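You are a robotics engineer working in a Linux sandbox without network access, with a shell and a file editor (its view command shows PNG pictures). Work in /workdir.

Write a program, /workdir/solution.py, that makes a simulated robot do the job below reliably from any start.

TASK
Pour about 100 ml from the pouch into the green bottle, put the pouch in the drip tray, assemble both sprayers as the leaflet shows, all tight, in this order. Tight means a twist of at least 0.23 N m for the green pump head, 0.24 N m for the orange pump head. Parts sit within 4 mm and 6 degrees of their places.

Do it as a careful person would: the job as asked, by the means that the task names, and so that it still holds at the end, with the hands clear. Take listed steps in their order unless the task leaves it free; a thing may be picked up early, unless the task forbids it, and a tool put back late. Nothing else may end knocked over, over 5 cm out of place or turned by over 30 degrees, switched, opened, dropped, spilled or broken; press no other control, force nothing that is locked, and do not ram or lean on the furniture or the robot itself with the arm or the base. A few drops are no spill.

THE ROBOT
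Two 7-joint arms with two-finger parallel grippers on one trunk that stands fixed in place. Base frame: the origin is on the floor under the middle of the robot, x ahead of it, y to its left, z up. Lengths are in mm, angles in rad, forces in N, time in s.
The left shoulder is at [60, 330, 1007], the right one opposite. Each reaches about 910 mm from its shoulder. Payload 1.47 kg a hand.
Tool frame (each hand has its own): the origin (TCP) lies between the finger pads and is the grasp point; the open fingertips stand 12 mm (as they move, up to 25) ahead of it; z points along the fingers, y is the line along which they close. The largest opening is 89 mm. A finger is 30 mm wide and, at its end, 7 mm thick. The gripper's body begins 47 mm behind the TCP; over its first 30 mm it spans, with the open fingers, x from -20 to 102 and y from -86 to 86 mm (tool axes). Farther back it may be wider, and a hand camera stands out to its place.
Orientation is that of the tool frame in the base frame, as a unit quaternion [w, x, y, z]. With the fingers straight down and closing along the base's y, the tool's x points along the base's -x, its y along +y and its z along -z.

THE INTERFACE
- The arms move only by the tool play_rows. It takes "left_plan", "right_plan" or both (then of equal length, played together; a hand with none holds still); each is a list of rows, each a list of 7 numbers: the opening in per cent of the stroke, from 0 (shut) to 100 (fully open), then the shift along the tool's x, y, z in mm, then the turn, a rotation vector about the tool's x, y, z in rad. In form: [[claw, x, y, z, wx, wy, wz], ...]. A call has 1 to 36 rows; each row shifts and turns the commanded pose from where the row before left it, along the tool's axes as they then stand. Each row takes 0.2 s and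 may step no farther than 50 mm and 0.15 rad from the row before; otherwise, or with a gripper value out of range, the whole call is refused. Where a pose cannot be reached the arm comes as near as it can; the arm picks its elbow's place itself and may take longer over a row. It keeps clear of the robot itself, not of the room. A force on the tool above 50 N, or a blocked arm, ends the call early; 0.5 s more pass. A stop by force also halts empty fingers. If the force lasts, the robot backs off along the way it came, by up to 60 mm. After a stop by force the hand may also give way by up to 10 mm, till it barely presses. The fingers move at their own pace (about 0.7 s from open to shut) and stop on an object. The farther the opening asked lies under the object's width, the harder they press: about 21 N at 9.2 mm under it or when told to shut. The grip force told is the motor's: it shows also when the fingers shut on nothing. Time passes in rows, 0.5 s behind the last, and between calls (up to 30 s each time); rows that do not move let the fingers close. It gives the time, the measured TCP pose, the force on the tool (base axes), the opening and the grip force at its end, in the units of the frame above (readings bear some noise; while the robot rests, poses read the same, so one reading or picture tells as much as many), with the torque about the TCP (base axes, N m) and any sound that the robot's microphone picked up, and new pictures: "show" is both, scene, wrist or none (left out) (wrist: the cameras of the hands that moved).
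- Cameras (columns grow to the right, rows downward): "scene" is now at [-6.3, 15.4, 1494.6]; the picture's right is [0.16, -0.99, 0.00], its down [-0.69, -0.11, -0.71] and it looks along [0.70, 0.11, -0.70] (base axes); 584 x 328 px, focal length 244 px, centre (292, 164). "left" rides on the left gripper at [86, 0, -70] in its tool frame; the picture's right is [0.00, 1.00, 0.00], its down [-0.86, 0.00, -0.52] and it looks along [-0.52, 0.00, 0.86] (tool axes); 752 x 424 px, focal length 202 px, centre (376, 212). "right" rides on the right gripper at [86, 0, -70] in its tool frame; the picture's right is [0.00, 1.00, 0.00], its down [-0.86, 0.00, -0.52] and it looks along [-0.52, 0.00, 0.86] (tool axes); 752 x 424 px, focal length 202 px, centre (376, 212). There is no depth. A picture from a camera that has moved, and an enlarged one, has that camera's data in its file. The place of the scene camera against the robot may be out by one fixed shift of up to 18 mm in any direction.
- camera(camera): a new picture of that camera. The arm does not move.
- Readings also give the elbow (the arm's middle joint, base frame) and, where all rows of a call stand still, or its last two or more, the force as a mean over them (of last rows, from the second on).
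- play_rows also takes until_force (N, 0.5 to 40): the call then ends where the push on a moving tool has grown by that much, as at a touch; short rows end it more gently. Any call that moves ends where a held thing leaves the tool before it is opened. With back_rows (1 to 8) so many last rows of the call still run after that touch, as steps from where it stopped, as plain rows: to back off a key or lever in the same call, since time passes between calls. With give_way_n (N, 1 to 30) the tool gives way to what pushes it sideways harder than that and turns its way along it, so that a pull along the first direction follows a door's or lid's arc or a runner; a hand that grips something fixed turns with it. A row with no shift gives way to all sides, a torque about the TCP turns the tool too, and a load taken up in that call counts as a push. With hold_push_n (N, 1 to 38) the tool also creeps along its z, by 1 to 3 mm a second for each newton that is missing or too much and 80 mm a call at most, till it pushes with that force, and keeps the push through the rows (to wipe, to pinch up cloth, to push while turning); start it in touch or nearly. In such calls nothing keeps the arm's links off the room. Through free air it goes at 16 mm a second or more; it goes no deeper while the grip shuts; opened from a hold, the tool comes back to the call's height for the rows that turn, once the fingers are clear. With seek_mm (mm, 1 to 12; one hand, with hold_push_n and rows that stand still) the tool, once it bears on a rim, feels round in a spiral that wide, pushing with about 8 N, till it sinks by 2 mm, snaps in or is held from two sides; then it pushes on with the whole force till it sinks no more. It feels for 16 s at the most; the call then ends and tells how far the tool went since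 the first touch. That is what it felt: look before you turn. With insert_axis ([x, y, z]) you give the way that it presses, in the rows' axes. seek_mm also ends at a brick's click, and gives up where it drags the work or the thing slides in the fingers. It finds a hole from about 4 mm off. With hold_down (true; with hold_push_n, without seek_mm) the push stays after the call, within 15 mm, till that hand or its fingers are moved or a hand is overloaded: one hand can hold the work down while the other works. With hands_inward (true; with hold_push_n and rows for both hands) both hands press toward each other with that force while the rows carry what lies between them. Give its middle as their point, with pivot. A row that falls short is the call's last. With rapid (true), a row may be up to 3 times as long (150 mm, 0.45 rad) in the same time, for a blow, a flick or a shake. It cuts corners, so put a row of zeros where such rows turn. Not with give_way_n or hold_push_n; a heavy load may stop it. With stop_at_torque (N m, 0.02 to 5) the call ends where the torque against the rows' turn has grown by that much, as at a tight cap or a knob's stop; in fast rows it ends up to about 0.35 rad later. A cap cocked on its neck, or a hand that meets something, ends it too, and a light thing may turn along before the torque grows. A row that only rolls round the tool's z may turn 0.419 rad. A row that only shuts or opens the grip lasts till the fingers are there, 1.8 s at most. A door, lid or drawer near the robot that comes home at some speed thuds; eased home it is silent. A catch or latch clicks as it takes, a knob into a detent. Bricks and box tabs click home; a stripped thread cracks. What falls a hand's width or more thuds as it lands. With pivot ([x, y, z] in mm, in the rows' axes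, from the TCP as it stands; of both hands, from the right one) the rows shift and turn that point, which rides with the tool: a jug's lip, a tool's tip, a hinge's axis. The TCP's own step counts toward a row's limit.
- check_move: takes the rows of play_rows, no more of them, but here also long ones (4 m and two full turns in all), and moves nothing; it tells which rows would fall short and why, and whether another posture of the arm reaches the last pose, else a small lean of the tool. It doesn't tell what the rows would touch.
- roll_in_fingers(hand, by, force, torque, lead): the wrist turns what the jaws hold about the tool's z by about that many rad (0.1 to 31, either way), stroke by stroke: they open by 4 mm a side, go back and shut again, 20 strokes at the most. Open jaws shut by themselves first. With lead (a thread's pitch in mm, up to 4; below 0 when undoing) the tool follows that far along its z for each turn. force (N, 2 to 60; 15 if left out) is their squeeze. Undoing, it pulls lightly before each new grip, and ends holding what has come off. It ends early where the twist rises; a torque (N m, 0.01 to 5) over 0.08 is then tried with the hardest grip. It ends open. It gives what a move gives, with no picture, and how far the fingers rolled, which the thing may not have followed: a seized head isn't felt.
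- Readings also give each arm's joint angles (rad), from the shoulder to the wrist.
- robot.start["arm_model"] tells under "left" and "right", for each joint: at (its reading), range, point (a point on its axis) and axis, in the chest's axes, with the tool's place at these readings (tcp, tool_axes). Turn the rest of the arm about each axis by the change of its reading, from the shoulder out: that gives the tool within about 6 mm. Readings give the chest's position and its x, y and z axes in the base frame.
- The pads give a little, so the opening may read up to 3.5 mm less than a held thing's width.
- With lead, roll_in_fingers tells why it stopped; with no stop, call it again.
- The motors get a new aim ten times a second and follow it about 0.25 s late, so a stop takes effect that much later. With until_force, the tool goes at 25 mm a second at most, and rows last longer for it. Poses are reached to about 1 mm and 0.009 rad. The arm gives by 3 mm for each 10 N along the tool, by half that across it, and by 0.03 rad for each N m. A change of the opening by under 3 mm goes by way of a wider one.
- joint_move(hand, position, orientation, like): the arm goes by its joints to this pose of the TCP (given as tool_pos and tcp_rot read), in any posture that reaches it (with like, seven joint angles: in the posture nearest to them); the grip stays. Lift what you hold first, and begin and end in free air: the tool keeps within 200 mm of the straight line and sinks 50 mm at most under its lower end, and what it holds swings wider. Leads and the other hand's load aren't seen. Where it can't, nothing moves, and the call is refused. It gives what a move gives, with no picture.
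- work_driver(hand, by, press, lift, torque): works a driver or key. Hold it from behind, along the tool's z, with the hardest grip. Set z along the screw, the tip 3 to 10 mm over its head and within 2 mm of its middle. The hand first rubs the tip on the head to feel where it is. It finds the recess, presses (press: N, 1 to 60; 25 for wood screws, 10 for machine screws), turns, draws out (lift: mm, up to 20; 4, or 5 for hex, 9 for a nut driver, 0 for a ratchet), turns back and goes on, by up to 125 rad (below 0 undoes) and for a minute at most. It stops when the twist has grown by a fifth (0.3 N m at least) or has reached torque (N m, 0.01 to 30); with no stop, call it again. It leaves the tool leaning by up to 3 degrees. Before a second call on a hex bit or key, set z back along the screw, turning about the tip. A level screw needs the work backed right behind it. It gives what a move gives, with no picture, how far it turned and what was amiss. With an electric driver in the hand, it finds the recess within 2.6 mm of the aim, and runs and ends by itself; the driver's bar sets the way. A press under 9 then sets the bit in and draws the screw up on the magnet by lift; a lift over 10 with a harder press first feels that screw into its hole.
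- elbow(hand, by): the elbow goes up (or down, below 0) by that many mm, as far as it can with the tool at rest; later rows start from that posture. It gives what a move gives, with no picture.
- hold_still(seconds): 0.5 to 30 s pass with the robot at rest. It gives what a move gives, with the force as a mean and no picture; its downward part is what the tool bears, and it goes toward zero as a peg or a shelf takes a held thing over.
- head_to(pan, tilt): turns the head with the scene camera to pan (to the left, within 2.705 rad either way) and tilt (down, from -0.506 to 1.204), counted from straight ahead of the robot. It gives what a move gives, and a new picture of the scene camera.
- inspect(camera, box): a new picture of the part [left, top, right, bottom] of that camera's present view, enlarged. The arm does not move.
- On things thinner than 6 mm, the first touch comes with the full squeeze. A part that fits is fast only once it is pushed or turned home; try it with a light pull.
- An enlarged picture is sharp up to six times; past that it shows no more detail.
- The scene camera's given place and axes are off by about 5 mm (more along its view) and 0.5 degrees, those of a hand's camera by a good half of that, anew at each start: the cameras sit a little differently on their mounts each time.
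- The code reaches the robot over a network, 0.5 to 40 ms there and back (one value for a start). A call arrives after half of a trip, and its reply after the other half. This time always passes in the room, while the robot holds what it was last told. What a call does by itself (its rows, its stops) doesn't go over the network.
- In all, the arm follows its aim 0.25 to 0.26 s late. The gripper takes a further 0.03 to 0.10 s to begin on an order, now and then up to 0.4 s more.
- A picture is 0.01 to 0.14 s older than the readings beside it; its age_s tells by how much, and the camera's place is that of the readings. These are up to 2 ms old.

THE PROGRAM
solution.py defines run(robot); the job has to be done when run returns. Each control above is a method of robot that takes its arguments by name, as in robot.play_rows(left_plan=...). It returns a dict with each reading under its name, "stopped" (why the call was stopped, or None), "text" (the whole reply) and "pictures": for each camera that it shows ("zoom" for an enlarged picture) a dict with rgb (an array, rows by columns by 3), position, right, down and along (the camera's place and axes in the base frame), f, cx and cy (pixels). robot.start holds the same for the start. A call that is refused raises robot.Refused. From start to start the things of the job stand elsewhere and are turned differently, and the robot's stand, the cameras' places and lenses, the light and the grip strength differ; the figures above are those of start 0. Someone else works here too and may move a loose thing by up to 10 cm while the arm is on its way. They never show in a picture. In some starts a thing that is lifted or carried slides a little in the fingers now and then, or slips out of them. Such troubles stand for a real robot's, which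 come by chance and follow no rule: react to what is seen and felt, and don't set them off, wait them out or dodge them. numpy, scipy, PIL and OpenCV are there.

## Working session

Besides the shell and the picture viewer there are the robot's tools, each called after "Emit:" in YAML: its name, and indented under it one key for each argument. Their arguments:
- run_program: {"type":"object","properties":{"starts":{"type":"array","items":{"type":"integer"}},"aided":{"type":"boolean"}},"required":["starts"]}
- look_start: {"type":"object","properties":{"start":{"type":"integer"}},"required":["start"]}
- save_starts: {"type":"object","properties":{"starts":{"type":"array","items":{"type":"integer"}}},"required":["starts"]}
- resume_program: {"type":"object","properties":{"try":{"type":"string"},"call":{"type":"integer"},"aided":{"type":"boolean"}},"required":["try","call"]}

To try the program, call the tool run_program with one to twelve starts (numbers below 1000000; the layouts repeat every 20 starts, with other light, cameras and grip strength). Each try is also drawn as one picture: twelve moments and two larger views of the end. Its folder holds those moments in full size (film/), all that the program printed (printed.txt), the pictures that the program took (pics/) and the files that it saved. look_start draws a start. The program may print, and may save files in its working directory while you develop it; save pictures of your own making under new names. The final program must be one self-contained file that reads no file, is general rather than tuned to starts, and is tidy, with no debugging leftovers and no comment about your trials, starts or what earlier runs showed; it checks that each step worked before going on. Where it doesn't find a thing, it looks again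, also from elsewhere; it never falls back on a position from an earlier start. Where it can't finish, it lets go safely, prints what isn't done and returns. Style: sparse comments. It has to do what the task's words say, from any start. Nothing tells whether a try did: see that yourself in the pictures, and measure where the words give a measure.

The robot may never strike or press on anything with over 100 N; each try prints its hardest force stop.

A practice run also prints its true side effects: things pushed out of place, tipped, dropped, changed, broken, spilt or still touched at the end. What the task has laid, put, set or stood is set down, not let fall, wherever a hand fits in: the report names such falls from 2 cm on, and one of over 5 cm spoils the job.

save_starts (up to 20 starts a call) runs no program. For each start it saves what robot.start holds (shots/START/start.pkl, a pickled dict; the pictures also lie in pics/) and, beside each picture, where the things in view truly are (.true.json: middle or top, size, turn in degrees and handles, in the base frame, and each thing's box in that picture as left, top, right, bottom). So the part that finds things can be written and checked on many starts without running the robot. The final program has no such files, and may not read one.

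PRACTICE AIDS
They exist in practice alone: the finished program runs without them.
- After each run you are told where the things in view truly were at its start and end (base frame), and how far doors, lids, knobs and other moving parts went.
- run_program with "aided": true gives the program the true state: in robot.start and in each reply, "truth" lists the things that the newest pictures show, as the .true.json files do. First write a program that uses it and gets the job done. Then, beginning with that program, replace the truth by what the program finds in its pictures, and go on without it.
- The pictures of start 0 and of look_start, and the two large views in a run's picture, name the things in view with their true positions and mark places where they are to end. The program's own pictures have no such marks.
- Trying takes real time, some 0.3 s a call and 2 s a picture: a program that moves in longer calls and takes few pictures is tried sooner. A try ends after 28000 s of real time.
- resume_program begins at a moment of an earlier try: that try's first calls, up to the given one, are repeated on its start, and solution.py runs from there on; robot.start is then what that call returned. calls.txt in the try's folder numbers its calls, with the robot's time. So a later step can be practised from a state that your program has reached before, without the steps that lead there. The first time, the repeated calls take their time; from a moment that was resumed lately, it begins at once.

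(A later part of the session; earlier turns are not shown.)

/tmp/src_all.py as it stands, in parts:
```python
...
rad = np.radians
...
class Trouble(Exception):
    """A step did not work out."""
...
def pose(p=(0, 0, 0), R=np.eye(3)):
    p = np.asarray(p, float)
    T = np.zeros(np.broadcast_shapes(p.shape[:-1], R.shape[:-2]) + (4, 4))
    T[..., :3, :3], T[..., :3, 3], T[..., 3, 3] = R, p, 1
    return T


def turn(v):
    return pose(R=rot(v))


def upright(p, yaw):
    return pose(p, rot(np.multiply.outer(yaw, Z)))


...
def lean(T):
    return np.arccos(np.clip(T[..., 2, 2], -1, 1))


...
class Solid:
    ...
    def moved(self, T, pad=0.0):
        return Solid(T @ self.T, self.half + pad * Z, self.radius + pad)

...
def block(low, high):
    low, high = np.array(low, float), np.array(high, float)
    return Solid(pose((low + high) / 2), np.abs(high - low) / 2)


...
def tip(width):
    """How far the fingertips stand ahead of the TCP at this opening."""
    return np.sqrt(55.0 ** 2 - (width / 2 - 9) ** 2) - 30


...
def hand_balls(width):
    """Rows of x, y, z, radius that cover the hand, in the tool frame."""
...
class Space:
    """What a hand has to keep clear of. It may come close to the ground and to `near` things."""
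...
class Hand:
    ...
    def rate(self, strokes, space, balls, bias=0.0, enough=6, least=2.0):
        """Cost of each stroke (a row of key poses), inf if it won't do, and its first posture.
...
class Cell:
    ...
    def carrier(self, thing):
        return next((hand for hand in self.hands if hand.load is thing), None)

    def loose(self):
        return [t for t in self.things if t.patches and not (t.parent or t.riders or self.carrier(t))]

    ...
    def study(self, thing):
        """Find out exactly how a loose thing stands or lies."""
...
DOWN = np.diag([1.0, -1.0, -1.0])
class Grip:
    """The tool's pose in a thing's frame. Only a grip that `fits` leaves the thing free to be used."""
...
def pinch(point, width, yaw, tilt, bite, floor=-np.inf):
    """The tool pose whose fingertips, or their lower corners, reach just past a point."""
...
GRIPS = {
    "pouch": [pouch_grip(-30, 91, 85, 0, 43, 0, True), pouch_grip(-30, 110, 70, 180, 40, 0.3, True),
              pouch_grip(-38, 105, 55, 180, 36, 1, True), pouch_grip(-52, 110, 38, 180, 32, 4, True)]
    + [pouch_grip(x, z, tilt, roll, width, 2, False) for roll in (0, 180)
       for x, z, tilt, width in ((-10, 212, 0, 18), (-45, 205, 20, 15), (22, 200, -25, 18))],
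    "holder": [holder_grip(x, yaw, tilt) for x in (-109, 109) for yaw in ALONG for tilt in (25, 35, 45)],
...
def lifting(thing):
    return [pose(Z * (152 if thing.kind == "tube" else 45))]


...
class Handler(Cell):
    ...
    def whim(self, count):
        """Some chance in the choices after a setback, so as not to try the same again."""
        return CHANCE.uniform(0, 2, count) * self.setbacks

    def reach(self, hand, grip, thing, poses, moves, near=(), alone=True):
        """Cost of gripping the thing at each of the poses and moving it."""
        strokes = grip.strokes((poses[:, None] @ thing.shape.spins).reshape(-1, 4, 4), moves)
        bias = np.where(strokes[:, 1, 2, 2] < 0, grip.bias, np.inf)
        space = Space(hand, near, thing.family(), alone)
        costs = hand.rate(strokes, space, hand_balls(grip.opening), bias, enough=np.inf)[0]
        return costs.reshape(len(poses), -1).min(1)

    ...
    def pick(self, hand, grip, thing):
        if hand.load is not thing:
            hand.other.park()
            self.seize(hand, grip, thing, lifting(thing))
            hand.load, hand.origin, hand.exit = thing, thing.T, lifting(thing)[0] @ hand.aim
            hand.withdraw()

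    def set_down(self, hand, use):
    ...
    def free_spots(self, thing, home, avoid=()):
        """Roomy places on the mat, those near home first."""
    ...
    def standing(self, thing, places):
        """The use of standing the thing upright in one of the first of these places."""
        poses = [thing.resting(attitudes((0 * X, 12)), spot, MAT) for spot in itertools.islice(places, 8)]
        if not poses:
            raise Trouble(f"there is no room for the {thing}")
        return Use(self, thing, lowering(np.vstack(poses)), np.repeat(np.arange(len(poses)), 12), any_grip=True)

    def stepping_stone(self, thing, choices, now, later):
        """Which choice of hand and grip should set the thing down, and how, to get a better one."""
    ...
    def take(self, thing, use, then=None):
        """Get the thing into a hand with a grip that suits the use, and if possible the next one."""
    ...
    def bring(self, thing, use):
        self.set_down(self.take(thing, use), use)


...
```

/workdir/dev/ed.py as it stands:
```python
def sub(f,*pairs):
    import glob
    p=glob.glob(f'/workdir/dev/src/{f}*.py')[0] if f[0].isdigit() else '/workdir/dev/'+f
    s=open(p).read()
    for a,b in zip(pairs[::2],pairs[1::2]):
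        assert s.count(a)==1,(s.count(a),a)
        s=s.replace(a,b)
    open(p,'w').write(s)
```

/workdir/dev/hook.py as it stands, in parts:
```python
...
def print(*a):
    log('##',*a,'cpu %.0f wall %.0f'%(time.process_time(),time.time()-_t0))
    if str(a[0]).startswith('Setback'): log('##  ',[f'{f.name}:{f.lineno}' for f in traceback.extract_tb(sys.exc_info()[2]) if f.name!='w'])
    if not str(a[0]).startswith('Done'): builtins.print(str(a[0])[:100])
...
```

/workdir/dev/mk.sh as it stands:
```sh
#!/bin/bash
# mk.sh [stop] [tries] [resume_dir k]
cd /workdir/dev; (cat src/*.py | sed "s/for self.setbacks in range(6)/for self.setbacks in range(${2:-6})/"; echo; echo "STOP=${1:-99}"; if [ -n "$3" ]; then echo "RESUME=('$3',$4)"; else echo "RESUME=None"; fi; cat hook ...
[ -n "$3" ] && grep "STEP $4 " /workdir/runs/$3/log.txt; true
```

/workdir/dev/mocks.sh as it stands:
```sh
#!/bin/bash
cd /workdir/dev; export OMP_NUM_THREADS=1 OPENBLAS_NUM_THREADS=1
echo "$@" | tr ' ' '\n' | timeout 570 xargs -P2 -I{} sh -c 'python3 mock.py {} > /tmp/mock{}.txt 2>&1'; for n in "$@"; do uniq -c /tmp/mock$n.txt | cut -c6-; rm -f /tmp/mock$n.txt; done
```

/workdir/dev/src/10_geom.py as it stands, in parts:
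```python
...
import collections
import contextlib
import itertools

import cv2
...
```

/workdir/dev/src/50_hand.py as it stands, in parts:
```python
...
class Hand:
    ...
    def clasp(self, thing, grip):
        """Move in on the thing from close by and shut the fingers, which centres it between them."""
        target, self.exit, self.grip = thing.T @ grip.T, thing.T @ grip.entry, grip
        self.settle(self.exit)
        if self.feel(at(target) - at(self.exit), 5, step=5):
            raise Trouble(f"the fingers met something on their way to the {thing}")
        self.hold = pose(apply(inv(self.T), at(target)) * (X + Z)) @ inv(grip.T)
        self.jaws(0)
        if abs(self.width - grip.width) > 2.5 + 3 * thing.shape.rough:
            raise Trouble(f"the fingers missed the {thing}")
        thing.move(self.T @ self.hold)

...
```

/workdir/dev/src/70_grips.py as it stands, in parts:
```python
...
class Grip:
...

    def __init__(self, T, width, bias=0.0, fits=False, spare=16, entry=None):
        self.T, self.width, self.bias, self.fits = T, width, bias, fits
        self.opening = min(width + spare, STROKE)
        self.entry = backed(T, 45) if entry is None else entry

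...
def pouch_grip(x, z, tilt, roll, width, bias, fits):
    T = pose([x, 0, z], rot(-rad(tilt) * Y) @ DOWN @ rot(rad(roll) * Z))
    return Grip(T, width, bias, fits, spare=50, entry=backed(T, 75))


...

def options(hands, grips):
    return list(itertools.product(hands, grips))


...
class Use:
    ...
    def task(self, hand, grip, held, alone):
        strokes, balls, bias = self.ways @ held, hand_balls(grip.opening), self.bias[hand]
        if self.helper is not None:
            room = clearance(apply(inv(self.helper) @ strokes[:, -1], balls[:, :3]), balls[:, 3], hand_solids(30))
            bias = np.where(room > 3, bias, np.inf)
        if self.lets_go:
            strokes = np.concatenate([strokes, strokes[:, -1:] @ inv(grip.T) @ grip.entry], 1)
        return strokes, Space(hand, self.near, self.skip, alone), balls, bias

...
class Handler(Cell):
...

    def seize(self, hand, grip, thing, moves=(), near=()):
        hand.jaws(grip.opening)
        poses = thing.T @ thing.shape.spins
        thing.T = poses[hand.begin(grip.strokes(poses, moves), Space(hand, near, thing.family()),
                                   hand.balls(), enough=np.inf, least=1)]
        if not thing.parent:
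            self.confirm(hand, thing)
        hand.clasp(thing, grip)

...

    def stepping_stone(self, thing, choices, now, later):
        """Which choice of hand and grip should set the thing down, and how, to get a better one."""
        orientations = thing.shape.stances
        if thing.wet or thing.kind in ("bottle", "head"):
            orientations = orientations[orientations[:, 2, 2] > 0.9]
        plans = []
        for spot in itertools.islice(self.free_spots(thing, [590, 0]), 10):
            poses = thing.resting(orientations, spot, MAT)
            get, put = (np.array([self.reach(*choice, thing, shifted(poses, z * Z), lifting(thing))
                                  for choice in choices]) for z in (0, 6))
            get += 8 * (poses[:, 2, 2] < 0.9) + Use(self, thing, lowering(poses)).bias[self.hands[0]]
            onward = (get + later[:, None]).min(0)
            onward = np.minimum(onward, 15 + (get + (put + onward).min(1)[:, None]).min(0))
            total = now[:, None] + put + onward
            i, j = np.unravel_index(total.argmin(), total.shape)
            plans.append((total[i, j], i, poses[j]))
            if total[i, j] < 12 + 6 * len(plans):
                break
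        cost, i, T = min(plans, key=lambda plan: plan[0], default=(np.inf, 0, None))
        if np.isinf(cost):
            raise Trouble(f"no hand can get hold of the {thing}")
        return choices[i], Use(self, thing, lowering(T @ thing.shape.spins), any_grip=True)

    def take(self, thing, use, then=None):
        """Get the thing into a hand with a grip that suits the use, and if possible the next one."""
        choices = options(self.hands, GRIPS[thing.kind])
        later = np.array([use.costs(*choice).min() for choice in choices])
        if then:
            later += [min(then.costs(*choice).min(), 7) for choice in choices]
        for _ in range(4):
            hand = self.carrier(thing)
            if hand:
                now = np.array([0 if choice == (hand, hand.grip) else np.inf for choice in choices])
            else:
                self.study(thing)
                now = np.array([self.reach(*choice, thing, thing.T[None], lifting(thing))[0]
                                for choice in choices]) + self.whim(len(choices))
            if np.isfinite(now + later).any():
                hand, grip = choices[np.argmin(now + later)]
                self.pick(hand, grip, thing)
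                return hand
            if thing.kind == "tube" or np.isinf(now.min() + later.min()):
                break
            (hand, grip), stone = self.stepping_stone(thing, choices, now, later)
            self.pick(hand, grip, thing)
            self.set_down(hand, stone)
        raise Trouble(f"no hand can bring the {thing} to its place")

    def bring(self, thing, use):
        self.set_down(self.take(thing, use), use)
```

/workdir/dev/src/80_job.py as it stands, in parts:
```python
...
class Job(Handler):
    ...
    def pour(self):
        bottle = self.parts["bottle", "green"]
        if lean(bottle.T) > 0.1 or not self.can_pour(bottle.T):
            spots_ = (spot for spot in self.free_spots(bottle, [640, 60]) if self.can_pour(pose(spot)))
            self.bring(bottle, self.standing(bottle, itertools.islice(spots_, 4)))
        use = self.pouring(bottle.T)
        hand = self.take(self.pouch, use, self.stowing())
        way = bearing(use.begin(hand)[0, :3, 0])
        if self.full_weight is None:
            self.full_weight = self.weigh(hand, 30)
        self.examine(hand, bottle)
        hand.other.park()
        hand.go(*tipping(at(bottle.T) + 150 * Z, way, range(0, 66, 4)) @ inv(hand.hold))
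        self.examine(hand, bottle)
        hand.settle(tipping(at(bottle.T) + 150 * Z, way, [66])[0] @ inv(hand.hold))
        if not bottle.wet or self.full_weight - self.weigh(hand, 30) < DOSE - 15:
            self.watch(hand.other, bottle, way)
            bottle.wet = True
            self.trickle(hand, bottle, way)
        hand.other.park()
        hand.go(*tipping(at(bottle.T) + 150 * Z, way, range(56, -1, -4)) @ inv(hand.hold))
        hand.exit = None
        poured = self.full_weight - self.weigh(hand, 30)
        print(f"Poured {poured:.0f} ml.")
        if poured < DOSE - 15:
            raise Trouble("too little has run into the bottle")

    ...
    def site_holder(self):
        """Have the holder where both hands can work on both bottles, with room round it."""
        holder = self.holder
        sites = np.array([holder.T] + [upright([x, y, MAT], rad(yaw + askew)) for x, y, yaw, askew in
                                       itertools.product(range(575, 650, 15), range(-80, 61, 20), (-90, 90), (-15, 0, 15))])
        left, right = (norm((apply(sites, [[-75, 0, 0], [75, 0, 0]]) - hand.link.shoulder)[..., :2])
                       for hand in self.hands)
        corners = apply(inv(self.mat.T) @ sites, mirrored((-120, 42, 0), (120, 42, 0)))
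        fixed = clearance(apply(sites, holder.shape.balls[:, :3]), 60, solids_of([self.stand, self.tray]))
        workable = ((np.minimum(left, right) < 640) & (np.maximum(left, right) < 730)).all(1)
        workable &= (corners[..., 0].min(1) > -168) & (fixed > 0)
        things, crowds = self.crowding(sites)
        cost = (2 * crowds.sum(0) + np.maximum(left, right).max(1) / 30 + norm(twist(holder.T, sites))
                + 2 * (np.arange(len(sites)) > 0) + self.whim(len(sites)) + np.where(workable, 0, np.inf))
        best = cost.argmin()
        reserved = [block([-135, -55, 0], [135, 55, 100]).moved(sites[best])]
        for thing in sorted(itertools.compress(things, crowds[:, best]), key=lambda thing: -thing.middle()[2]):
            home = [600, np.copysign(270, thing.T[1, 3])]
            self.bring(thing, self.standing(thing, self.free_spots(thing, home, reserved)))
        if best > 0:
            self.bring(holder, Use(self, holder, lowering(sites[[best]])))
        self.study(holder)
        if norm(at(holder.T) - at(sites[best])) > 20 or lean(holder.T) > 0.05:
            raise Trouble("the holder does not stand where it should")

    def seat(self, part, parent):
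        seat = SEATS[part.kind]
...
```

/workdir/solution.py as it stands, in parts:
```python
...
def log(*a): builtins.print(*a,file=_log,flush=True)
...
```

```bash
cd /workdir/dev; python3 - <<'E'
from ed import sub
sub('10','import contextlib\n','import contextlib\nimport functools\n')
sub('50','abs(self.width - grip.width) > 2.5 + 3 * thing.shape.rough','abs(self.width - grip.width) > grip.leeway')
sub('70','''spare=16, entry=None):
        self.T, self.width, self.bias, self.fits = T, width, bias, fits
''','''spare=16, leeway=4, entry=None):
        self.T, self.width, self.bias, self.fits, self.leeway = T, width, bias, fits, leeway
''','spare=50, entry','spare=50, leeway=9, entry',
'''

def options(hands, grips):''','''NIPS = {  # a part's width, and points at which it can be pinched when it lies in an awkward place
    "head": (16, [(-16, 0, 44), (0, 0, 44), (18, 0, 44)]),
    "hood": (23, [(-22, 0, 12), (-15, 0, 17), (0, 0, 18), (15, 0, 18), (24, 0, 17)]),
    "trigger": (16, [(-26, 0, 6), (-17, 0, 6), (22, 0, 6)]),
    "nozzle": (18, [(0, 0, 10)]),
}


def options(hands, grips):''',
'''    def seize(self,''','''    def holds(self, thing):
        """The cost of each hand and grip that can pick the thing up."""
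        costs = {choice: self.reach(*choice, thing, thing.T[None], lifting(thing))[0]
                 for choice in options(self.hands, GRIPS[thing.kind])}
        return {choice: cost for choice, cost in costs.items() if np.isfinite(cost)}

    def nips(self, thing):
        """Likewise for the best grips that are off centre or askew."""
        if thing.kind not in NIPS:
            return {}
        width, points = NIPS[thing.kind]
        point, edge, yaw, roll, tilt = map(np.array, zip(*itertools.product(
            points, (-9, 0, 9), rad(range(0, 360, 15)), rad([-10, 0, 10]), rad(range(-70, 71, 10)))))
        T = (upright(point, yaw) @ turn(np.outer(roll, X)) @ turn(np.outer(tilt, Y))
             @ pose(np.outer(edge, X) + (tip(width) - 4) * Z, DOWN))
        askew = np.abs(np.sin(yaw)) * (not thing.shape.is_round)
        bias = np.where(askew < 0.55, 4 * askew, np.inf) + 9 * np.abs(roll)
        bias += (np.abs(edge) + np.abs(point[:, 0])) / 25 + self.whim(len(T))
        strokes, found = Grip(T, width).strokes(thing.T, lifting(thing)), {}
        for hand in self.hands:
            costs = hand.rate(strokes, Space(hand, alone=True), hand_balls(width + 32), bias, 20, 2.5)[0]
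            if np.isfinite(costs.min()):
                found[hand, Grip(T[costs.argmin()], width + 6, spare=26, leeway=13)] = costs.min()
        return found

    def seize(self,''',
'''    def stepping_stone(self, thing, choices, now, later):
        """Which choice of hand and grip should set the thing down, and how, to get a better one."""
''','''    def stepping_stone(self, thing, holds, worth):
        """With which of the holds the thing should be set down, and how, to get a better one."""
        choices = list(dict.fromkeys([*holds, *options(self.hands, GRIPS[thing.kind])]))
        now, later = np.array([(holds.get(choice, np.inf), worth(choice)) for choice in choices]).T
''',
'''        choices = options(self.hands, GRIPS[thing.kind])
        later = np.array([use.costs(*choice).min() for choice in choices])
        if then:
            later += [min(then.costs(*choice).min(), 7) for choice in choices]
        for _ in range(4):
            hand = self.carrier(thing)
            if hand:
                now = np.array([0 if choice == (hand, hand.grip) else np.inf for choice in choices])
            else:
                self.study(thing)
                now = np.array([self.reach(*choice, thing, thing.T[None], lifting(thing))[0]
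                                for choice in choices]) + self.whim(len(choices))
            if np.isfinite(now + later).any():
                hand, grip = choices[np.argmin(now + later)]
                self.pick(hand, grip, thing)
                return hand
            if thing.kind == "tube" or np.isinf(now.min() + later.min()):
                break
            (hand, grip), stone = self.stepping_stone(thing, choices, now, later)
''','''        @functools.cache
        def worth(choice):
            return use.costs(*choice).min() + (min(then.costs(*choice).min(), 7) if then else 0)

        for _ in range(4):
            hand = self.carrier(thing)
            if not hand:
                self.study(thing)
            holds = {(hand, hand.grip): 0} if hand else self.holds(thing) or self.nips(thing)
            costs = [cost + worth(choice) for choice, cost in holds.items()] + self.whim(len(holds))
            if np.isfinite(costs).any():
                hand, grip = list(holds)[costs.argmin()]
                self.pick(hand, grip, thing)
                return hand
            best = min(map(worth, options(self.hands, GRIPS[thing.kind])))
            if thing.kind == "tube" or not holds or np.isinf(best):
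                break
            (hand, grip), stone = self.stepping_stone(thing, holds, worth)
''',
'''        self.set_down(self.take(thing, use), use)
''','''        self.set_down(self.take(thing, use), use)

    def put_aside(self, thing, reserved):
        home = [600, np.copysign(270, thing.T[1, 3])]
        self.bring(thing, self.standing(thing, self.free_spots(thing, home, reserved)))

    def gather(self, reserved):
        """Fetch the parts that would be hard to get at once this space is filled."""
        for thing in self.loose():
            if thing.kind in NIPS:
                self.unseen = reserved
                stranded = not self.holds(thing)
                self.unseen = []
                if stranded and (self.holds(thing) or self.nips(thing)):
                    self.put_aside(thing, reserved)
''',
'''            bias = np.where(room > 3, bias, np.inf)''','''            bias = np.where((room > 3) & (strokes[:, -1, 2, 2] > -0.3), bias, np.inf)''')
sub('80','''        bottle = self.parts["bottle", "green"]
        if lean(bottle.T)''','''        bottle = self.parts["bottle", "green"]
        if not self.carrier(self.pouch):
            self.gather([block([-65, -40, 0], [65, 40, 255]).moved(self.tray.T)])
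        if lean(bottle.T)''',
'''        reserved = [block([-135, -55, 0], [135, 55, 100]).moved(sites[best])]
''','''        reserved = [solid.moved(sites[best]) for solid in (
            block([-135, -55, 0], [135, 55, 72]), block([-110, -35, 0], [110, 35, 205]))]
''','''            home = [600, np.copysign(270, thing.T[1, 3])]
            self.bring(thing, self.standing(thing, self.free_spots(thing, home, reserved)))
''','''            self.put_aside(thing, reserved)
''','''            raise Trouble("the holder does not stand where it should")
''','''            raise Trouble("the holder does not stand where it should")
        self.gather(reserved)
''')
E
./mocks.sh 2 4 6 7 10 12 17 18
```

```text
 1 == 2: calls 1008 t 1834 pics 248 uns 0 cpu 47 orange hood>[ 590 -267] pouch>[807 203] green trigger>[696 333] orange trigger>[ 574 -428] holder>[575 -60] green head>[665 -67]
 1 == 4: calls 992 t 1817 pics 251 uns 0 cpu 44 orange hood>[ 575 -250] pouch>[ 635 -131] pouch>[664 -90] pouch>[800 300] orange nozzle>[680 270] holder>[635 -20] orange trigger>[561 171]
 2 Setback: no hand can get hold of the green nozzle.
 1 == 6: calls 1070 t 1959 pics 266 uns 0 cpu 48 orange trigger>[ 575 -244] pouch>[589 -42] pouch>[789 215] green hood>[635 297] holder>[605  20] green trigger>[ 576 -342] green nozzle>[ 553 -136]
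 1 == 7: calls 938 t 1698 pics 236 uns 0 cpu 33 orange hood>[ 590 -270] pouch>[800 400] holder>[605  60] orange head>[ 575 -170]
 1 == 10: calls 1036 t 1906 pics 259 uns 0 cpu 45 orange hood>[ 605 -200] green bottle>[680 220] pouch>[589  81] pouch>[800 250] green head>[ 560 -300] holder>[605 -20] green trigger>[ 559 -239] green head>[590 180] green nozzle>[ 695 -160]
 1 == 12: calls 1059 t 1942 pics 263 uns 0 cpu 48 orange hood>[ 575 -181] green bottle>[560 -81] pouch>[770 309] green bottle>[ 560 -361] holder>[620   0] green head>[560 159] orange head>[680 179] orange trigger>[ 696 -161] orange nozzle>[ 695 -161]
 1 == 17: calls 1045 t 1913 pics 260 uns 0 cpu 34 pouch>[619 150] pouch>[800 200] green bottle>[695 330] green head>[605 270] holder>[605  40] orange trigger>[ 636 -210] green head>[ 575 -150] orange head>[ 575 -150]
 1 == 18: calls 955 t 1720 pics 245 uns 0 cpu 27 pouch>[589  -9] pouch>[802 198] green head>[605 350] holder>[590  20] green trigger>[710 349] green nozzle>[ 568 -197]
```

```bash
cd /workdir/dev; python3 - <<'E'
from ed import sub
sub('70','''    + [Grip(pinch([-9 * side, 0, -6], 18, 0, 135 * side, 15), 18, 2) for side in (-1, 1)],
''','''    + [Grip(pinch([x * side, 0, z], 18, 0, tilt * side, 15), 18, 2)
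       for x, z, tilt in ((-9, -6, 135), (-14, 18, 45)) for side in (-1, 1)],
''')
E
cd ..; for d in runs/*; do echo $d $(stat -c '%w' $d | cut -c12-19) $(stat -c '%y' $d/film.png | cut -c12-19) $(tail -1 $d/calls.txt) $(ls $d/pics | grep -c png); done | tail -32
```

```text
runs/034_start18 15:56:03 00:00:00 20 37.5 s play_rows 9
runs/035_start18 15:59:09 00:00:00 4 8.1 s play_rows 4
runs/035_start9 15:59:09 00:00:00 22 31.3 s play_rows 10
runs/036_start1 16:01:31 00:00:00 11 17.7 s play_rows 4
runs/036_start3 16:01:32 00:00:00 13 24.0 s play_rows 4
runs/036_start8 16:01:30 00:00:00 100 233.9 s inspect 30
runs/037_start3 16:19:49 00:00:00 111 222.8 s inspect 4
runs/038_start3 16:28:16 00:00:00 30 56.2 s joint_move 9
runs/039_start21 16:33:41 00:00:00 37 52.9 s hold_still 17
runs/040_start21 16:35:36 00:00:00 41 65.5 s hold_still 19
runs/040_start22 16:35:37 00:00:00 41 64.5 s hold_still 19
runs/040_start24 16:35:36 00:00:00 42 62.4 s hold_still 19
runs/040_start26 16:35:38 00:00:00 41 63.1 s hold_still 19
runs/040_start28 16:36:02 00:00:00 42 62.6 s hold_still 19
runs/040_start29 16:36:32 00:00:00 41 60.8 s hold_still 19
runs/040_start30 16:35:59 00:00:00 41 65.3 s hold_still 19
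runs/040_start31 16:36:01 00:00:00 41 61.6 s hold_still 19
runs/040_start33 16:36:35 00:00:00 41 61.9 s hold_still 19
runs/040_start37 16:36:28 00:00:00 41 60.9 s hold_still 19
runs/040_start38 16:36:30 00:00:00 41 65.6 s hold_still 19
runs/040_start39 16:36:03 00:00:00 41 63.8 s hold_still 19
runs/041_start30 16:38:30 00:00:00 171 271.2 s inspect 61
runs/042_start21 16:44:33 00:00:00 171 270.4 s inspect 61
runs/042_start22 16:44:34 00:00:00 167 261.0 s inspect 61
runs/042_start26 16:44:11 00:00:00 169 278.2 s inspect 61
runs/042_start33 16:44:36 00:00:00 178 283.8 s inspect 61
runs/042_start37 16:44:11 00:00:00 163 265.4 s inspect 61
runs/042_start38 16:44:10 00:00:00 163 265.9 s inspect 61
runs/042_start39 16:44:10 00:00:00 165 261.8 s inspect 61
runs/043_start21 17:08:06 00:00:00 85 64.6 s inspect 48
runs/044_start11 18:40:33 00:00:00 1 1.1 s hold_still 3
runs/045_start11 18:41:16 00:00:00 747 1210.8 s joint_move 181
ls: cannot access 'runs/014_start1/pics': No such file or directory
```

```bash
cd /workdir; dev/mocks.sh 6 1; dev/mk.sh 99 2
```

```text
 1 == 6: calls 1058 t 1942 pics 259 uns 0 cpu 45 orange trigger>[ 575 -244] pouch>[589 -42] pouch>[789 215] green hood>[635 297] holder>[605  20] green trigger>[ 576 -342] green nozzle>[ 553 -336] green nozzle>[ 695 -163]
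 1 == 1: calls 977 t 1762 pics 250 uns 0 cpu 35 green bottle>[560  30] pouch>[800 300] green bottle>[620 350] orange nozzle>[ 560 -230] holder>[605 -20] green head>[680 170]
```

Emit:
run_program:
  starts: [11,0,3,7,10,18]
  aided: true

```text
start 11: the program ran to its end; ended at 736 s after 522 calls; force stops 0; side effects: none; picture: runs/046_start11/film.png
truly, at the start (base frame, mm): pouch middle [625.0, 321.0, 874.0], turned 176.0 degrees; green bottle middle [570.0, 152.0, 824.0], turned 50.0 degrees; spray drip top [800.0, 200.0, 753.0], turned -90.0 degrees; bottle holder middle [731.0, -52.0, 768.0], turned -90.0 degrees; dip tube middle [710.0, -344.0, 848.0], turned -90.0 degrees; orange bottle middle [590.0, -438.0, 824.0], turned 146.0 degrees; dip tube middle [710.0, -396.0, 848.0], turned -90.0 degrees; green pump head middle [543.0, 73.0, 775.0], turned -11.0 degrees; green trigger lever middle [616.0, -21.0, 756.0], turned -103.0 degrees; green nozzle middle [673.0, 257.0, 757.0], turned -79.0 degrees; green sprayer hood middle [690.0, 405.0, 752.0], turned 3.0 degrees; orange pump head middle [545.0, -239.0, 775.0], turned 63.0 degrees; orange trigger lever middle [630.0, -118.0, 756.0], turned 29.0 degrees; orange sprayer hood middle [509.0, -318.0, 758.0], turned -142.0 degrees
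truly, at the end (base frame, mm): pouch middle [798.0, 201.0, 878.0], turned -72.0 degrees; green bottle middle [570.0, 152.0, 824.0], turned 50.0 degrees; spray drip top [800.0, 200.0, 753.0], turned -90.0 degrees; bottle holder middle [730.0, -52.0, 768.0], turned -90.0 degrees; dip tube middle [710.0, -344.0, 848.0], turned -90.0 degrees; orange bottle middle [590.0, -438.0, 824.0], turned 146.0 degrees; dip tube middle [710.0, -396.0, 848.0], turned -90.0 degrees; green pump head middle [592.0, 292.0, 775.0], turned 29.0 degrees; green trigger lever middle [606.0, -270.0, 756.0], turned 89.0 degrees; green nozzle middle [673.0, 257.0, 757.0], turned -79.0 degrees; green sprayer hood middle [690.0, 405.0, 752.0], turned 3.0 degrees; orange pump head middle [545.0, -239.0, 775.0], turned 62.0 degrees; orange trigger lever middle [694.0, -229.0, 756.0], turned 1.0 degrees; orange nozzle middle [779.0, -437.0, 757.0], turned 175.0 degrees; orange sprayer hood middle [509.0, -318.0, 758.0], turned -142.0 degrees
Poured 103 ml.
Setback: the left arm fell short: out of reach.
Setback: the fingers met something on their way to the holder.
Not done: set out the holder, fit the green sprayer's bottle, fit the orange sprayer's bottle, fit t

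start 0: the program ran to its end; ended at 811 s after 493 calls; force stops 0; side effects: none; picture: runs/046_start0/film.png
truly, at the start (base frame, mm): pouch middle [588.0, 520.0, 869.0], turned 25.0 degrees; green bottle middle [690.0, 210.0, 824.0], turned -90.0 degrees; spray drip top [800.0, 300.0, 753.0], turned -90.0 degrees; bottle holder middle [735.0, 27.0, 768.0], turned -106.0 degrees; dip tube middle [710.0, -244.0, 848.0], turned -90.0 degrees; orange bottle middle [706.0, -376.0, 824.0], turned -141.0 degrees; dip tube middle [710.0, -296.0, 848.0], turned -90.0 degrees; green pump head middle [641.0, 292.0, 775.0], turned -62.0 degrees; green trigger lever middle [531.0, 266.0, 756.0], turned 94.0 degrees; green nozzle middle [697.0, 347.0, 757.0], turned -148.0 degrees; green sprayer hood middle [626.0, 217.0, 761.0], turned -68.0 degrees; orange pump head middle [606.0, -59.0, 775.0], turned -122.0 degrees; orange trigger lever middle [621.0, -267.0, 756.0], turned -94.0 degrees; orange nozzle middle [583.0, -153.0, 757.0], turned -100.0 degrees; orange sprayer hood middle [579.0, -385.0, 761.0], turned -35.0 degrees
truly, at the end (base frame, mm): pouch middle [588.0, 520.0, 869.0], turned 25.0 degrees; green bottle middle [690.0, 210.0, 824.0], turned -90.0 degrees; spray drip top [800.0, 300.0, 753.0], turned -90.0 degrees; bottle holder middle [735.0, 27.0, 768.0], turned -106.0 degrees; dip tube middle [710.0, -244.0, 848.0], turned -90.0 degrees; orange bottle middle [706.0, -376.0, 824.0], turned -141.0 degrees; dip tube middle [710.0, -296.0, 848.0], turned -90.0 degrees; green pump head middle [641.0, 292.0, 775.0], turned -62.0 degrees; green trigger lever middle [531.0, 266.0, 756.0], turned 94.0 degrees; green sprayer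 hood middle [626.0, 217.0, 761.0], turned -68.0 degrees; orange pump head middle [606.0, -59.0, 775.0], turned -122.0 degrees; orange trigger lever middle [621.0, -267.0, 756.0], turned -94.0 degrees; orange nozzle middle [583.0, -153.0, 757.0], turned -100.0 degrees; orange sprayer hood middle [579.0, -385.0, 761.0], turned -35.0 degrees
Setback: could not find the pouch.
Setback: could not find the pouch.
Not done: pour into the green bottle, put the pouch in the drip tray, set out the holder, fit the gr

start 3: the program ran to its end; ended at 230 s after 150 calls; force stops 0; side effects: none; picture: runs/046_start3/film.png
truly, at the start (base frame, mm): pouch middle [700.0, 364.0, 874.0], turned -82.0 degrees; green bottle middle [575.0, 358.0, 824.0], turned 174.0 degrees; spray drip top [815.0, 302.0, 753.0], turned -91.0 degrees; bottle holder middle [702.0, 33.0, 768.0], turned -91.0 degrees; dip tube middle [718.0, -241.0, 848.0], turned -91.0 degrees; orange bottle middle [669.0, -166.0, 824.0], turned 125.0 degrees; dip tube middle [717.0, -293.0, 848.0], turned -91.0 degrees; green pump head middle [567.0, 208.0, 775.0], turned 45.0 degrees; green trigger lever middle [813.0, 120.0, 756.0], turned 156.0 degrees; green nozzle middle [638.0, 352.0, 757.0], turned 25.0 degrees; green sprayer hood middle [514.0, 108.0, 758.0], turned 25.0 degrees; orange pump head middle [563.0, 30.0, 775.0], turned -73.0 degrees; orange trigger lever middle [796.0, 33.0, 756.0], turned 43.0 degrees; orange nozzle middle [574.0, -25.0, 757.0], turned -105.0 degrees; orange sprayer hood middle [537.0, -379.0, 761.0], turned 62.0 degrees
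truly, at the end (base frame, mm): pouch middle [700.0, 364.0, 874.0], turned -82.0 degrees; green bottle middle [574.0, 315.0, 824.0], turned 176.0 degrees; spray drip top [815.0, 302.0, 753.0], turned -91.0 degrees; bottle holder middle [702.0, 33.0, 768.0], turned -91.0 degrees; dip tube middle [718.0, -241.0, 848.0], turned -91.0 degrees; orange bottle middle [669.0, -166.0, 824.0], turned 125.0 degrees; dip tube middle [717.0, -293.0, 848.0], turned -91.0 degrees; green pump head middle [567.0, 208.0, 775.0], turned 45.0 degrees; green trigger lever middle [813.0, 120.0, 756.0], turned 156.0 degrees; green nozzle middle [638.0, 352.0, 757.0], turned 25.0 degrees; green sprayer hood middle [514.0, 108.0, 758.0], turned 25.0 degrees; orange pump head middle [563.0, 30.0, 775.0], turned -73.0 degrees; orange trigger lever middle [648.0, 213.0, 756.0], turned 60.0 degrees; orange nozzle middle [574.0, -25.0, 757.0], turned -105.0 degrees; orange sprayer hood middle [537.0, -379.0, 761.0], turned 62.0 degrees
Setback: the left arm has no room or reach.
Setback: the left arm has no room or reach.
Not done: pour into the green bottle, put the pouch in the drip tray, set out the holder, fit the gr

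start 7: the program ran to its end; ended at 464 s after 267 calls; force stops 0; side effects: spilled 26 ml or g; spray pouch is still touched; something was spilt; picture: runs/046_start7/film.png
truly, at the start (base frame, mm): pouch middle [628.0, 612.0, 869.0], turned -14.0 degrees; green bottle middle [689.0, 222.0, 824.0], turned -96.0 degrees; spray drip top [800.0, 400.0, 753.0], turned -90.0 degrees; bottle holder middle [735.0, 113.0, 768.0], turned -9.0 degrees; dip tube middle [710.0, -144.0, 848.0], turned -90.0 degrees; orange bottle middle [750.0, -278.0, 824.0], turned 41.0 degrees; dip tube middle [710.0, -196.0, 848.0], turned -90.0 degrees; green pump head middle [527.0, 301.0, 775.0], turned -5.0 degrees; green trigger lever middle [500.0, -47.0, 747.0], turned -88.0 degrees; green nozzle middle [718.0, 297.0, 757.0], turned -179.0 degrees; green sprayer hood middle [614.0, 452.0, 761.0], turned -82.0 degrees; orange pump head middle [636.0, -143.0, 775.0], turned 163.0 degrees; orange trigger lever middle [497.0, 146.0, 747.0], turned 91.0 degrees; orange nozzle middle [546.0, -99.0, 757.0], turned 135.0 degrees; orange sprayer hood middle [805.0, -81.0, 761.0], turned 132.0 degrees
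truly, at the end (base frame, mm): pouch middle [418.0, 524.0, 1131.0], turned -132.0 degrees; green bottle middle [689.0, 222.0, 824.0], turned -97.0 degrees; spray drip top [800.0, 400.0, 753.0], turned -90.0 degrees; bottle holder middle [735.0, 113.0, 768.0], turned -9.0 degrees; dip tube middle [710.0, -144.0, 848.0], turned -90.0 degrees; orange bottle middle [750.0, -278.0, 824.0], turned 41.0 degrees; dip tube middle [710.0, -196.0, 848.0], turned -90.0 degrees; green pump head middle [527.0, 301.0, 775.0], turned -5.0 degrees; green trigger lever middle [500.0, -47.0, 747.0], turned -88.0 degrees; green nozzle middle [718.0, 297.0, 757.0], turned -179.0 degrees; green sprayer hood middle [614.0, 452.0, 761.0], turned -82.0 degrees; orange pump head middle [636.0, -143.0, 775.0], turned 163.0 degrees; orange trigger lever middle [497.0, 146.0, 747.0], turned 91.0 degrees; orange nozzle middle [546.0, -99.0, 757.0], turned 135.0 degrees; orange sprayer hood middle [588.0, -268.0, 761.0], turned 150.0 degrees
Setback: the pouch or its place is not to be seen.
Setback: the left arm has no room or reach.
Not done: pour into the green bottle, put the pouch in the drip tray, set out the holder, fit the gr

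start 10: the program ran to its end; ended at 267 s after 175 calls; force stops 0; side effects: none; picture: runs/046_start10/film.png
truly, at the start (base frame, mm): pouch middle [568.0, 97.0, 874.0], turned -174.0 degrees; green bottle middle [788.0, 14.0, 824.0], turned -4.0 degrees; spray drip top [800.0, 250.0, 753.0], turned -90.0 degrees; bottle holder middle [690.0, -20.0, 768.0], turned -90.0 degrees; dip tube middle [710.0, -294.0, 848.0], turned -90.0 degrees; orange bottle middle [653.0, -550.0, 766.0], turned -180.0 degrees; dip tube middle [710.0, -346.0, 848.0], turned -90.0 degrees; green pump head middle [605.0, -36.0, 775.0], turned -61.0 degrees; green trigger lever middle [520.0, -181.0, 756.0], turned -106.0 degrees; green sprayer hood middle [651.0, 412.0, 761.0], turned -129.0 degrees; orange pump head middle [619.0, -375.0, 775.0], turned 161.0 degrees; orange trigger lever middle [524.0, 24.0, 756.0], turned 28.0 degrees; orange nozzle middle [620.0, -272.0, 757.0], turned 48.0 degrees; orange sprayer hood middle [774.0, -363.0, 761.0], turned 86.0 degrees
truly, at the end (base frame, mm): pouch middle [568.0, 97.0, 874.0], turned -174.0 degrees; green bottle middle [788.0, 14.0, 824.0], turned -4.0 degrees; spray drip top [800.0, 250.0, 753.0], turned -90.0 degrees; bottle holder middle [690.0, -20.0, 768.0], turned -90.0 degrees; dip tube middle [710.0, -294.0, 848.0], turned -90.0 degrees; orange bottle middle [653.0, -550.0, 766.0], turned -180.0 degrees; dip tube middle [710.0, -346.0, 848.0], turned -90.0 degrees; green pump head middle [605.0, -36.0, 775.0], turned -61.0 degrees; green trigger lever middle [520.0, -181.0, 756.0], turned -106.0 degrees; green nozzle middle [782.0, 77.0, 757.0], turned 53.0 degrees; green sprayer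 hood middle [651.0, 412.0, 761.0], turned -129.0 degrees; orange pump head middle [619.0, -375.0, 775.0], turned 161.0 degrees; orange trigger lever middle [524.0, 24.0, 756.0], turned 28.0 degrees; orange nozzle middle [620.0, -272.0, 757.0], turned 48.0 degrees; orange sprayer hood middle [818.0, -545.0, 752.0], turned -12.0 degrees
Setback: the right arm has no room or reach.
Setback: the orange hood slipped out of the fingers.
Not done: pour into the green bottle, put the pouch in the drip tray, set out the holder, fit the gr

start 18: the program ran to its end; ended at 800 s after 503 calls; force stops 0; side effects: none; picture: runs/046_start18/film.png
truly, at the start (base frame, mm): pouch middle [689.0, 353.0, 874.0], turned -100.0 degrees; green bottle middle [679.0, 223.0, 824.0], turned 87.0 degrees; spray drip top [802.0, 198.0, 753.0], turned 92.0 degrees; bottle holder middle [690.0, 30.0, 768.0], turned -90.0 degrees; dip tube middle [710.0, -244.0, 848.0], turned -90.0 degrees; orange bottle middle [784.0, 8.0, 824.0], turned 160.0 degrees; dip tube middle [710.0, -296.0, 848.0], turned -90.0 degrees; green pump head middle [586.0, 130.0, 775.0], turned -52.0 degrees; green trigger lever middle [504.0, 148.0, 750.0], turned 117.0 degrees; green nozzle middle [488.0, 45.0, 748.0], turned -63.0 degrees; green sprayer hood middle [595.0, 244.0, 761.0], turned -59.0 degrees; orange pump head middle [619.0, -166.0, 775.0], turned 154.0 degrees; orange trigger lever middle [731.0, -141.0, 756.0], turned -74.0 degrees; orange nozzle middle [485.0, -93.0, 748.0], turned 105.0 degrees; orange sprayer hood middle [740.0, -388.0, 761.0], turned 133.0 degrees
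truly, at the end (base frame, mm): pouch middle [803.0, 196.0, 878.0], turned -70.0 degrees; green bottle middle [679.0, 223.0, 824.0], turned 88.0 degrees; spray drip top [802.0, 198.0, 753.0], turned 92.0 degrees; bottle holder middle [690.0, 30.0, 768.0], turned -90.0 degrees; dip tube middle [710.0, -244.0, 848.0], turned -90.0 degrees; orange bottle middle [784.0, 8.0, 824.0], turned 160.0 degrees; dip tube middle [710.0, -296.0, 848.0], turned -90.0 degrees; green pump head middle [602.0, 351.0, 775.0], turned 0.0 degrees; green trigger lever middle [504.0, 148.0, 750.0], turned 117.0 degrees; green nozzle middle [488.0, 45.0, 748.0], turned -63.0 degrees; green sprayer hood middle [595.0, 244.0, 761.0], turned -59.0 degrees; orange pump head middle [619.0, -166.0, 775.0], turned 154.0 degrees; orange trigger lever middle [731.0, -141.0, 756.0], turned -74.0 degrees; orange nozzle middle [485.0, -93.0, 748.0], turned 105.0 degrees; orange sprayer hood middle [740.0, -388.0, 761.0], turned 133.0 degrees
Poured 85 ml.
Setback: too little has run into the bottle.
Poured 86 ml.
Setback: the fingers met something on their way to the holder.
Setback: the fingers met something on their way to the holder.
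Not done: set out the holder, fit the green sprayer's bottle, fit the orange sprayer's bottle, fit t
```

```bash
cd /workdir; for d in runs/046_*; do echo $d; grep '^##' $d/log.txt | grep -v STEP | cut -c4-170; done
```

```text
runs/046_start0
Setback: could not find the pouch. cpu 133 wall 490
  ['attempt:1963', 'survey:1211']
Setback: could not find the pouch. cpu 260 wall 1008
  ['attempt:1963', 'survey:1211']
Not done: pour into the green bottle, put the pouch in the drip tray, set out the holder, fit the green sprayer's bottle, fit the orange sprayer's bottle, fit the gree
runs/046_start10
Setback: the right arm has no room or reach. cpu 25 wall 178
  ['attempt:1964', 'pour:1690', 'gather:1585', 'put_aside:1575', 'bring:1571', 'take:1560', 'pick:1483', 'seize:1465', 'begin:962']
Setback: the orange hood slipped out of the fingers. cpu 40 wall 306
  ['attempt:1964', 'pour:1690', 'gather:1585', 'put_aside:1575', 'bring:1571', 'set_down:1489', 'begin:1411', 'begin:963', 'travel:1038', 'sweep:921', 'jump:898', 'cal
Not done: pour into the green bottle, put the pouch in the drip tray, set out the holder, fit the green sprayer's bottle, fit the orange sprayer's bottle, fit the gree
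runs/046_start11
Poured 103 ml. cpu 31 wall 984
Done: pour into the green bottle. cpu 31 wall 984
Done: put the pouch in the drip tray. cpu 32 wall 1054
Setback: the left arm fell short: out of reach. cpu 37 wall 1082
  ['attempt:1964', 'site_holder:1753', 'put_aside:1575', 'bring:1571', 'take:1555', 'study:1245', 'closeups:1235', 'begin:963', 'travel:1038', 'sweep:924', 'go:877']
Setback: the fingers met something on their way to the holder. cpu 50 wall 1381
  ['attempt:1964', 'site_holder:1755', 'bring:1571', 'take:1566', 'pick:1483', 'seize:1469', 'clasp:1048']
Not done: set out the holder, fit the green sprayer's bottle, fit the orange sprayer's bottle, fit the green sprayer's tube, fit the orange sprayer's tube, fit the gre
runs/046_start18
Poured 85 ml. cpu 29 wall 918
Setback: too little has run into the bottle. cpu 29 wall 918
  ['attempt:1964', 'pour:1714']
Poured 86 ml. cpu 30 wall 1073
Done: pour into the green bottle. cpu 30 wall 1073
Done: put the pouch in the drip tray. cpu 31 wall 1176
Setback: the fingers met something on their way to the holder. cpu 34 wall 1259
  ['attempt:1964', 'site_holder:1755', 'bring:1571', 'take:1560', 'pick:1483', 'seize:1469', 'clasp:1048']
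Setback: the fingers met something on their way to the holder. cpu 45 wall 1428
  ['attempt:1964', 'site_holder:1755', 'bring:1571', 'take:1560', 'pick:1483', 'seize:1469', 'clasp:1048']
Not done: set out the holder, fit the green sprayer's bottle, fit the orange sprayer's bottle, fit the green sprayer's tube, fit the orange sprayer's tube, fit the gre
runs/046_start3
Setback: the left arm has no room or reach. cpu 26 wall 226
  ['attempt:1964', 'pour:1693', 'bring:1571', 'set_down:1489', 'begin:1411', 'begin:962']
Setback: the left arm has no room or reach. cpu 27 wall 228
  ['attempt:1964', 'pour:1693', 'bring:1571', 'set_down:1489', 'begin:1411', 'begin:962']
Not done: pour into the green bottle, put the pouch in the drip tray, set out the holder, fit the green sprayer's bottle, fit the orange sprayer's bottle, fit the gree
runs/046_start7
Setback: the pouch or its place is not to be seen. cpu 58 wall 482
  ['attempt:1964', 'pour:1699', 'examine:1297']
Setback: the left arm has no room or reach. cpu 59 wall 484
  ['attempt:1964', 'pour:1696', 'begin:1411', 'begin:962']
Not done: pour into the green bottle, put the pouch in the drip tray, set out the holder, fit the green sprayer's bottle, fit the orange sprayer's bottle, fit the gree
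```

```bash
cd /workdir; cat > tm.sh <<'E'
cat "$@" | grep -E '^#[0-9]' | python3 -c "
import sys,re,collections
T=collections.defaultdict(list)
for l in sys.stdin:
    m=re.search(r'(\S+) ~([\d.]+)',l)
    if m: T[('pic ' if ' pic ' in l else '')+m[1]].append(float(m[2]))
print(sum(map(sum,T.values())))
for k,v in sorted(T.items(),key=lambda x:-sum(x[1]))[:12]: print(k,len(v),round(sum(v)))"
E
sh tm.sh runs/046_start11/log.txt; cat > lg.sh <<'E'
#!/bin/bash
# lg.sh rundir from to
awk -v a=$2 -v b=$3 '/^#[0-9]/{n=substr($1,2)+0} n>=a&&n<=b' /workdir/runs/$1/log.txt | grep -vE '^#[0-9]+ t=[0-9]+ photo' | sed 's/ ~[0-9.]*//; s/<sweep<travel//; s/photo<//; s/  */ /g' | cut -c1-${4:-190}
E
chmod +x lg.sh; grep -v '^#[0-9]' runs/046_start7/log.txt | grep -v survey | tail -32 | sed 's/  */ /g' | cut -c1-170
```

```text
1305.4
jump<sweep<travel 144 341
photo<look<trickle 49 324
tip_to<trickle<pour 26 149
pic photo<look<trickle 49 72
weigh<pour<attempt 2 70
jump<sweep<sweep 18 52
pic photo<tour<survey 36 33
photo<tour<survey 36 30
feel<set_down<bring 4 29
pic photo<closeups<study 24 23
photo<closeups<study 24 22
pour<attempt<run 2 15
 rec green trigger [500. -48. 740.] lean 0 q 0.54 lead 0.05
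 rec orange trigger [497. 147. 740.] lean 0 q 0.60 lead 0.16
 rec green nozzle [717. 298. 766.] lean 180 q 0.84 lead 0.00
 rec orange nozzle [546. -99. 749.] lean 0 q 0.82 lead 0.05
 rec orange hood [805. -80. 749.] lean 0 q 0.75 lead 0.28
== study orange hood err [0.4 0.6 0.2 0.3 0. ] tilt 0 age 0
 fit orange hood 1 q [0.68] seen [1.] moved [-0.2 0.3 -0.4] [ 0.1 0.1 -0.1]
 fit orange hood 4 q [0.74] seen [4.] moved [-0.1 0.2 0. ] [ 0. 0. -0.3]
== confirm orange hood err [0.3 0.7 0.2 0. 0. ] tilt 0 age 0
 rec pouch [643. 590. 745.] lean 6 q 0.34 lead 0.07
 rec pouch [645. 595. 740.] lean 0 q 0.24 lead 0.00
 rec pouch [622. 594. 745.] lean 5 q 0.36 lead 0.11
 rec pouch [628. 588. 747.] lean 9 q 0.35 lead 0.14
== study pouch err [-2.1 -3.9 1.4 -5.2 -1.9] tilt 11 age 0
 fit pouch 1 q [0.38] seen [0.54] moved [-0. -0. 0.] [-0. 0. 0.]
 fit pouch 7 q [0.46] seen [6.54] moved [0.3 0.3 0.2] [-0.5 0.1 0.6]
== confirm pouch err [-1.8 -3.5 1.6 -4.6 -1.4] tilt 11 age 0
 fit pouch 3 q [0.18] seen [2.33] moved [0.2 0.2 0.1] [ 0.2 -0.2 0. ]
 fit pouch 4 q [0.2] seen [3.33] moved [0.2 0.4 0.2] [ 0.5 -0.3 0.1]
 fit pouch 5 q [0.16] seen [4.08] moved [0.2 0.4 0.2] [ 0.5 -0.3 0.1]
 fit pouch 6 q [0.13] seen [5.08] moved [0.2 0.4 0.2] [ 0.5 -0.3 0.1]
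 fit pouch 7 q [0.12] seen [6.08] moved [0.9 0.2 0.3] [0.8 0.2 0.2]
## Setback: the pouch or its place is not to be seen. cpu 58 wall 482
## ['attempt:1964', 'pour:1699', 'examine:1297']
## Setback: the left arm has no room or reach. cpu 59 wall 484
## ['attempt:1964', 'pour:1696', 'begin:1411', 'begin:962']
 fit pouch 3 q [0.13] seen [2.33] moved [ 0. 0.5 -0.1] [ 0.5 -0.1 0.1]
 fit pouch 4 q [0.09] seen [3.33] moved [ 0. 0.5 -0.1] [ 0.5 -0.1 0.1]
 fit pouch 5 q [0.14] seen [4.33] moved [-0. 0.7 0.1] [ 0.8 -0. 0.2]
 fit pouch 6 q [0.11] seen [5.33] moved [-0. 0.7 0.1] [ 0.8 -0. 0.2]
 fit pouch 7 q [0.14] seen [6.33] moved [-0.1 1. 0.2] [1. 0.1 0.3]
## Not done: pour into the green bottle, put the pouch in the drip tray, set out the holder, fit the green sprayer's bottle, fit the orange sprayer's bottle, fit the gree
```

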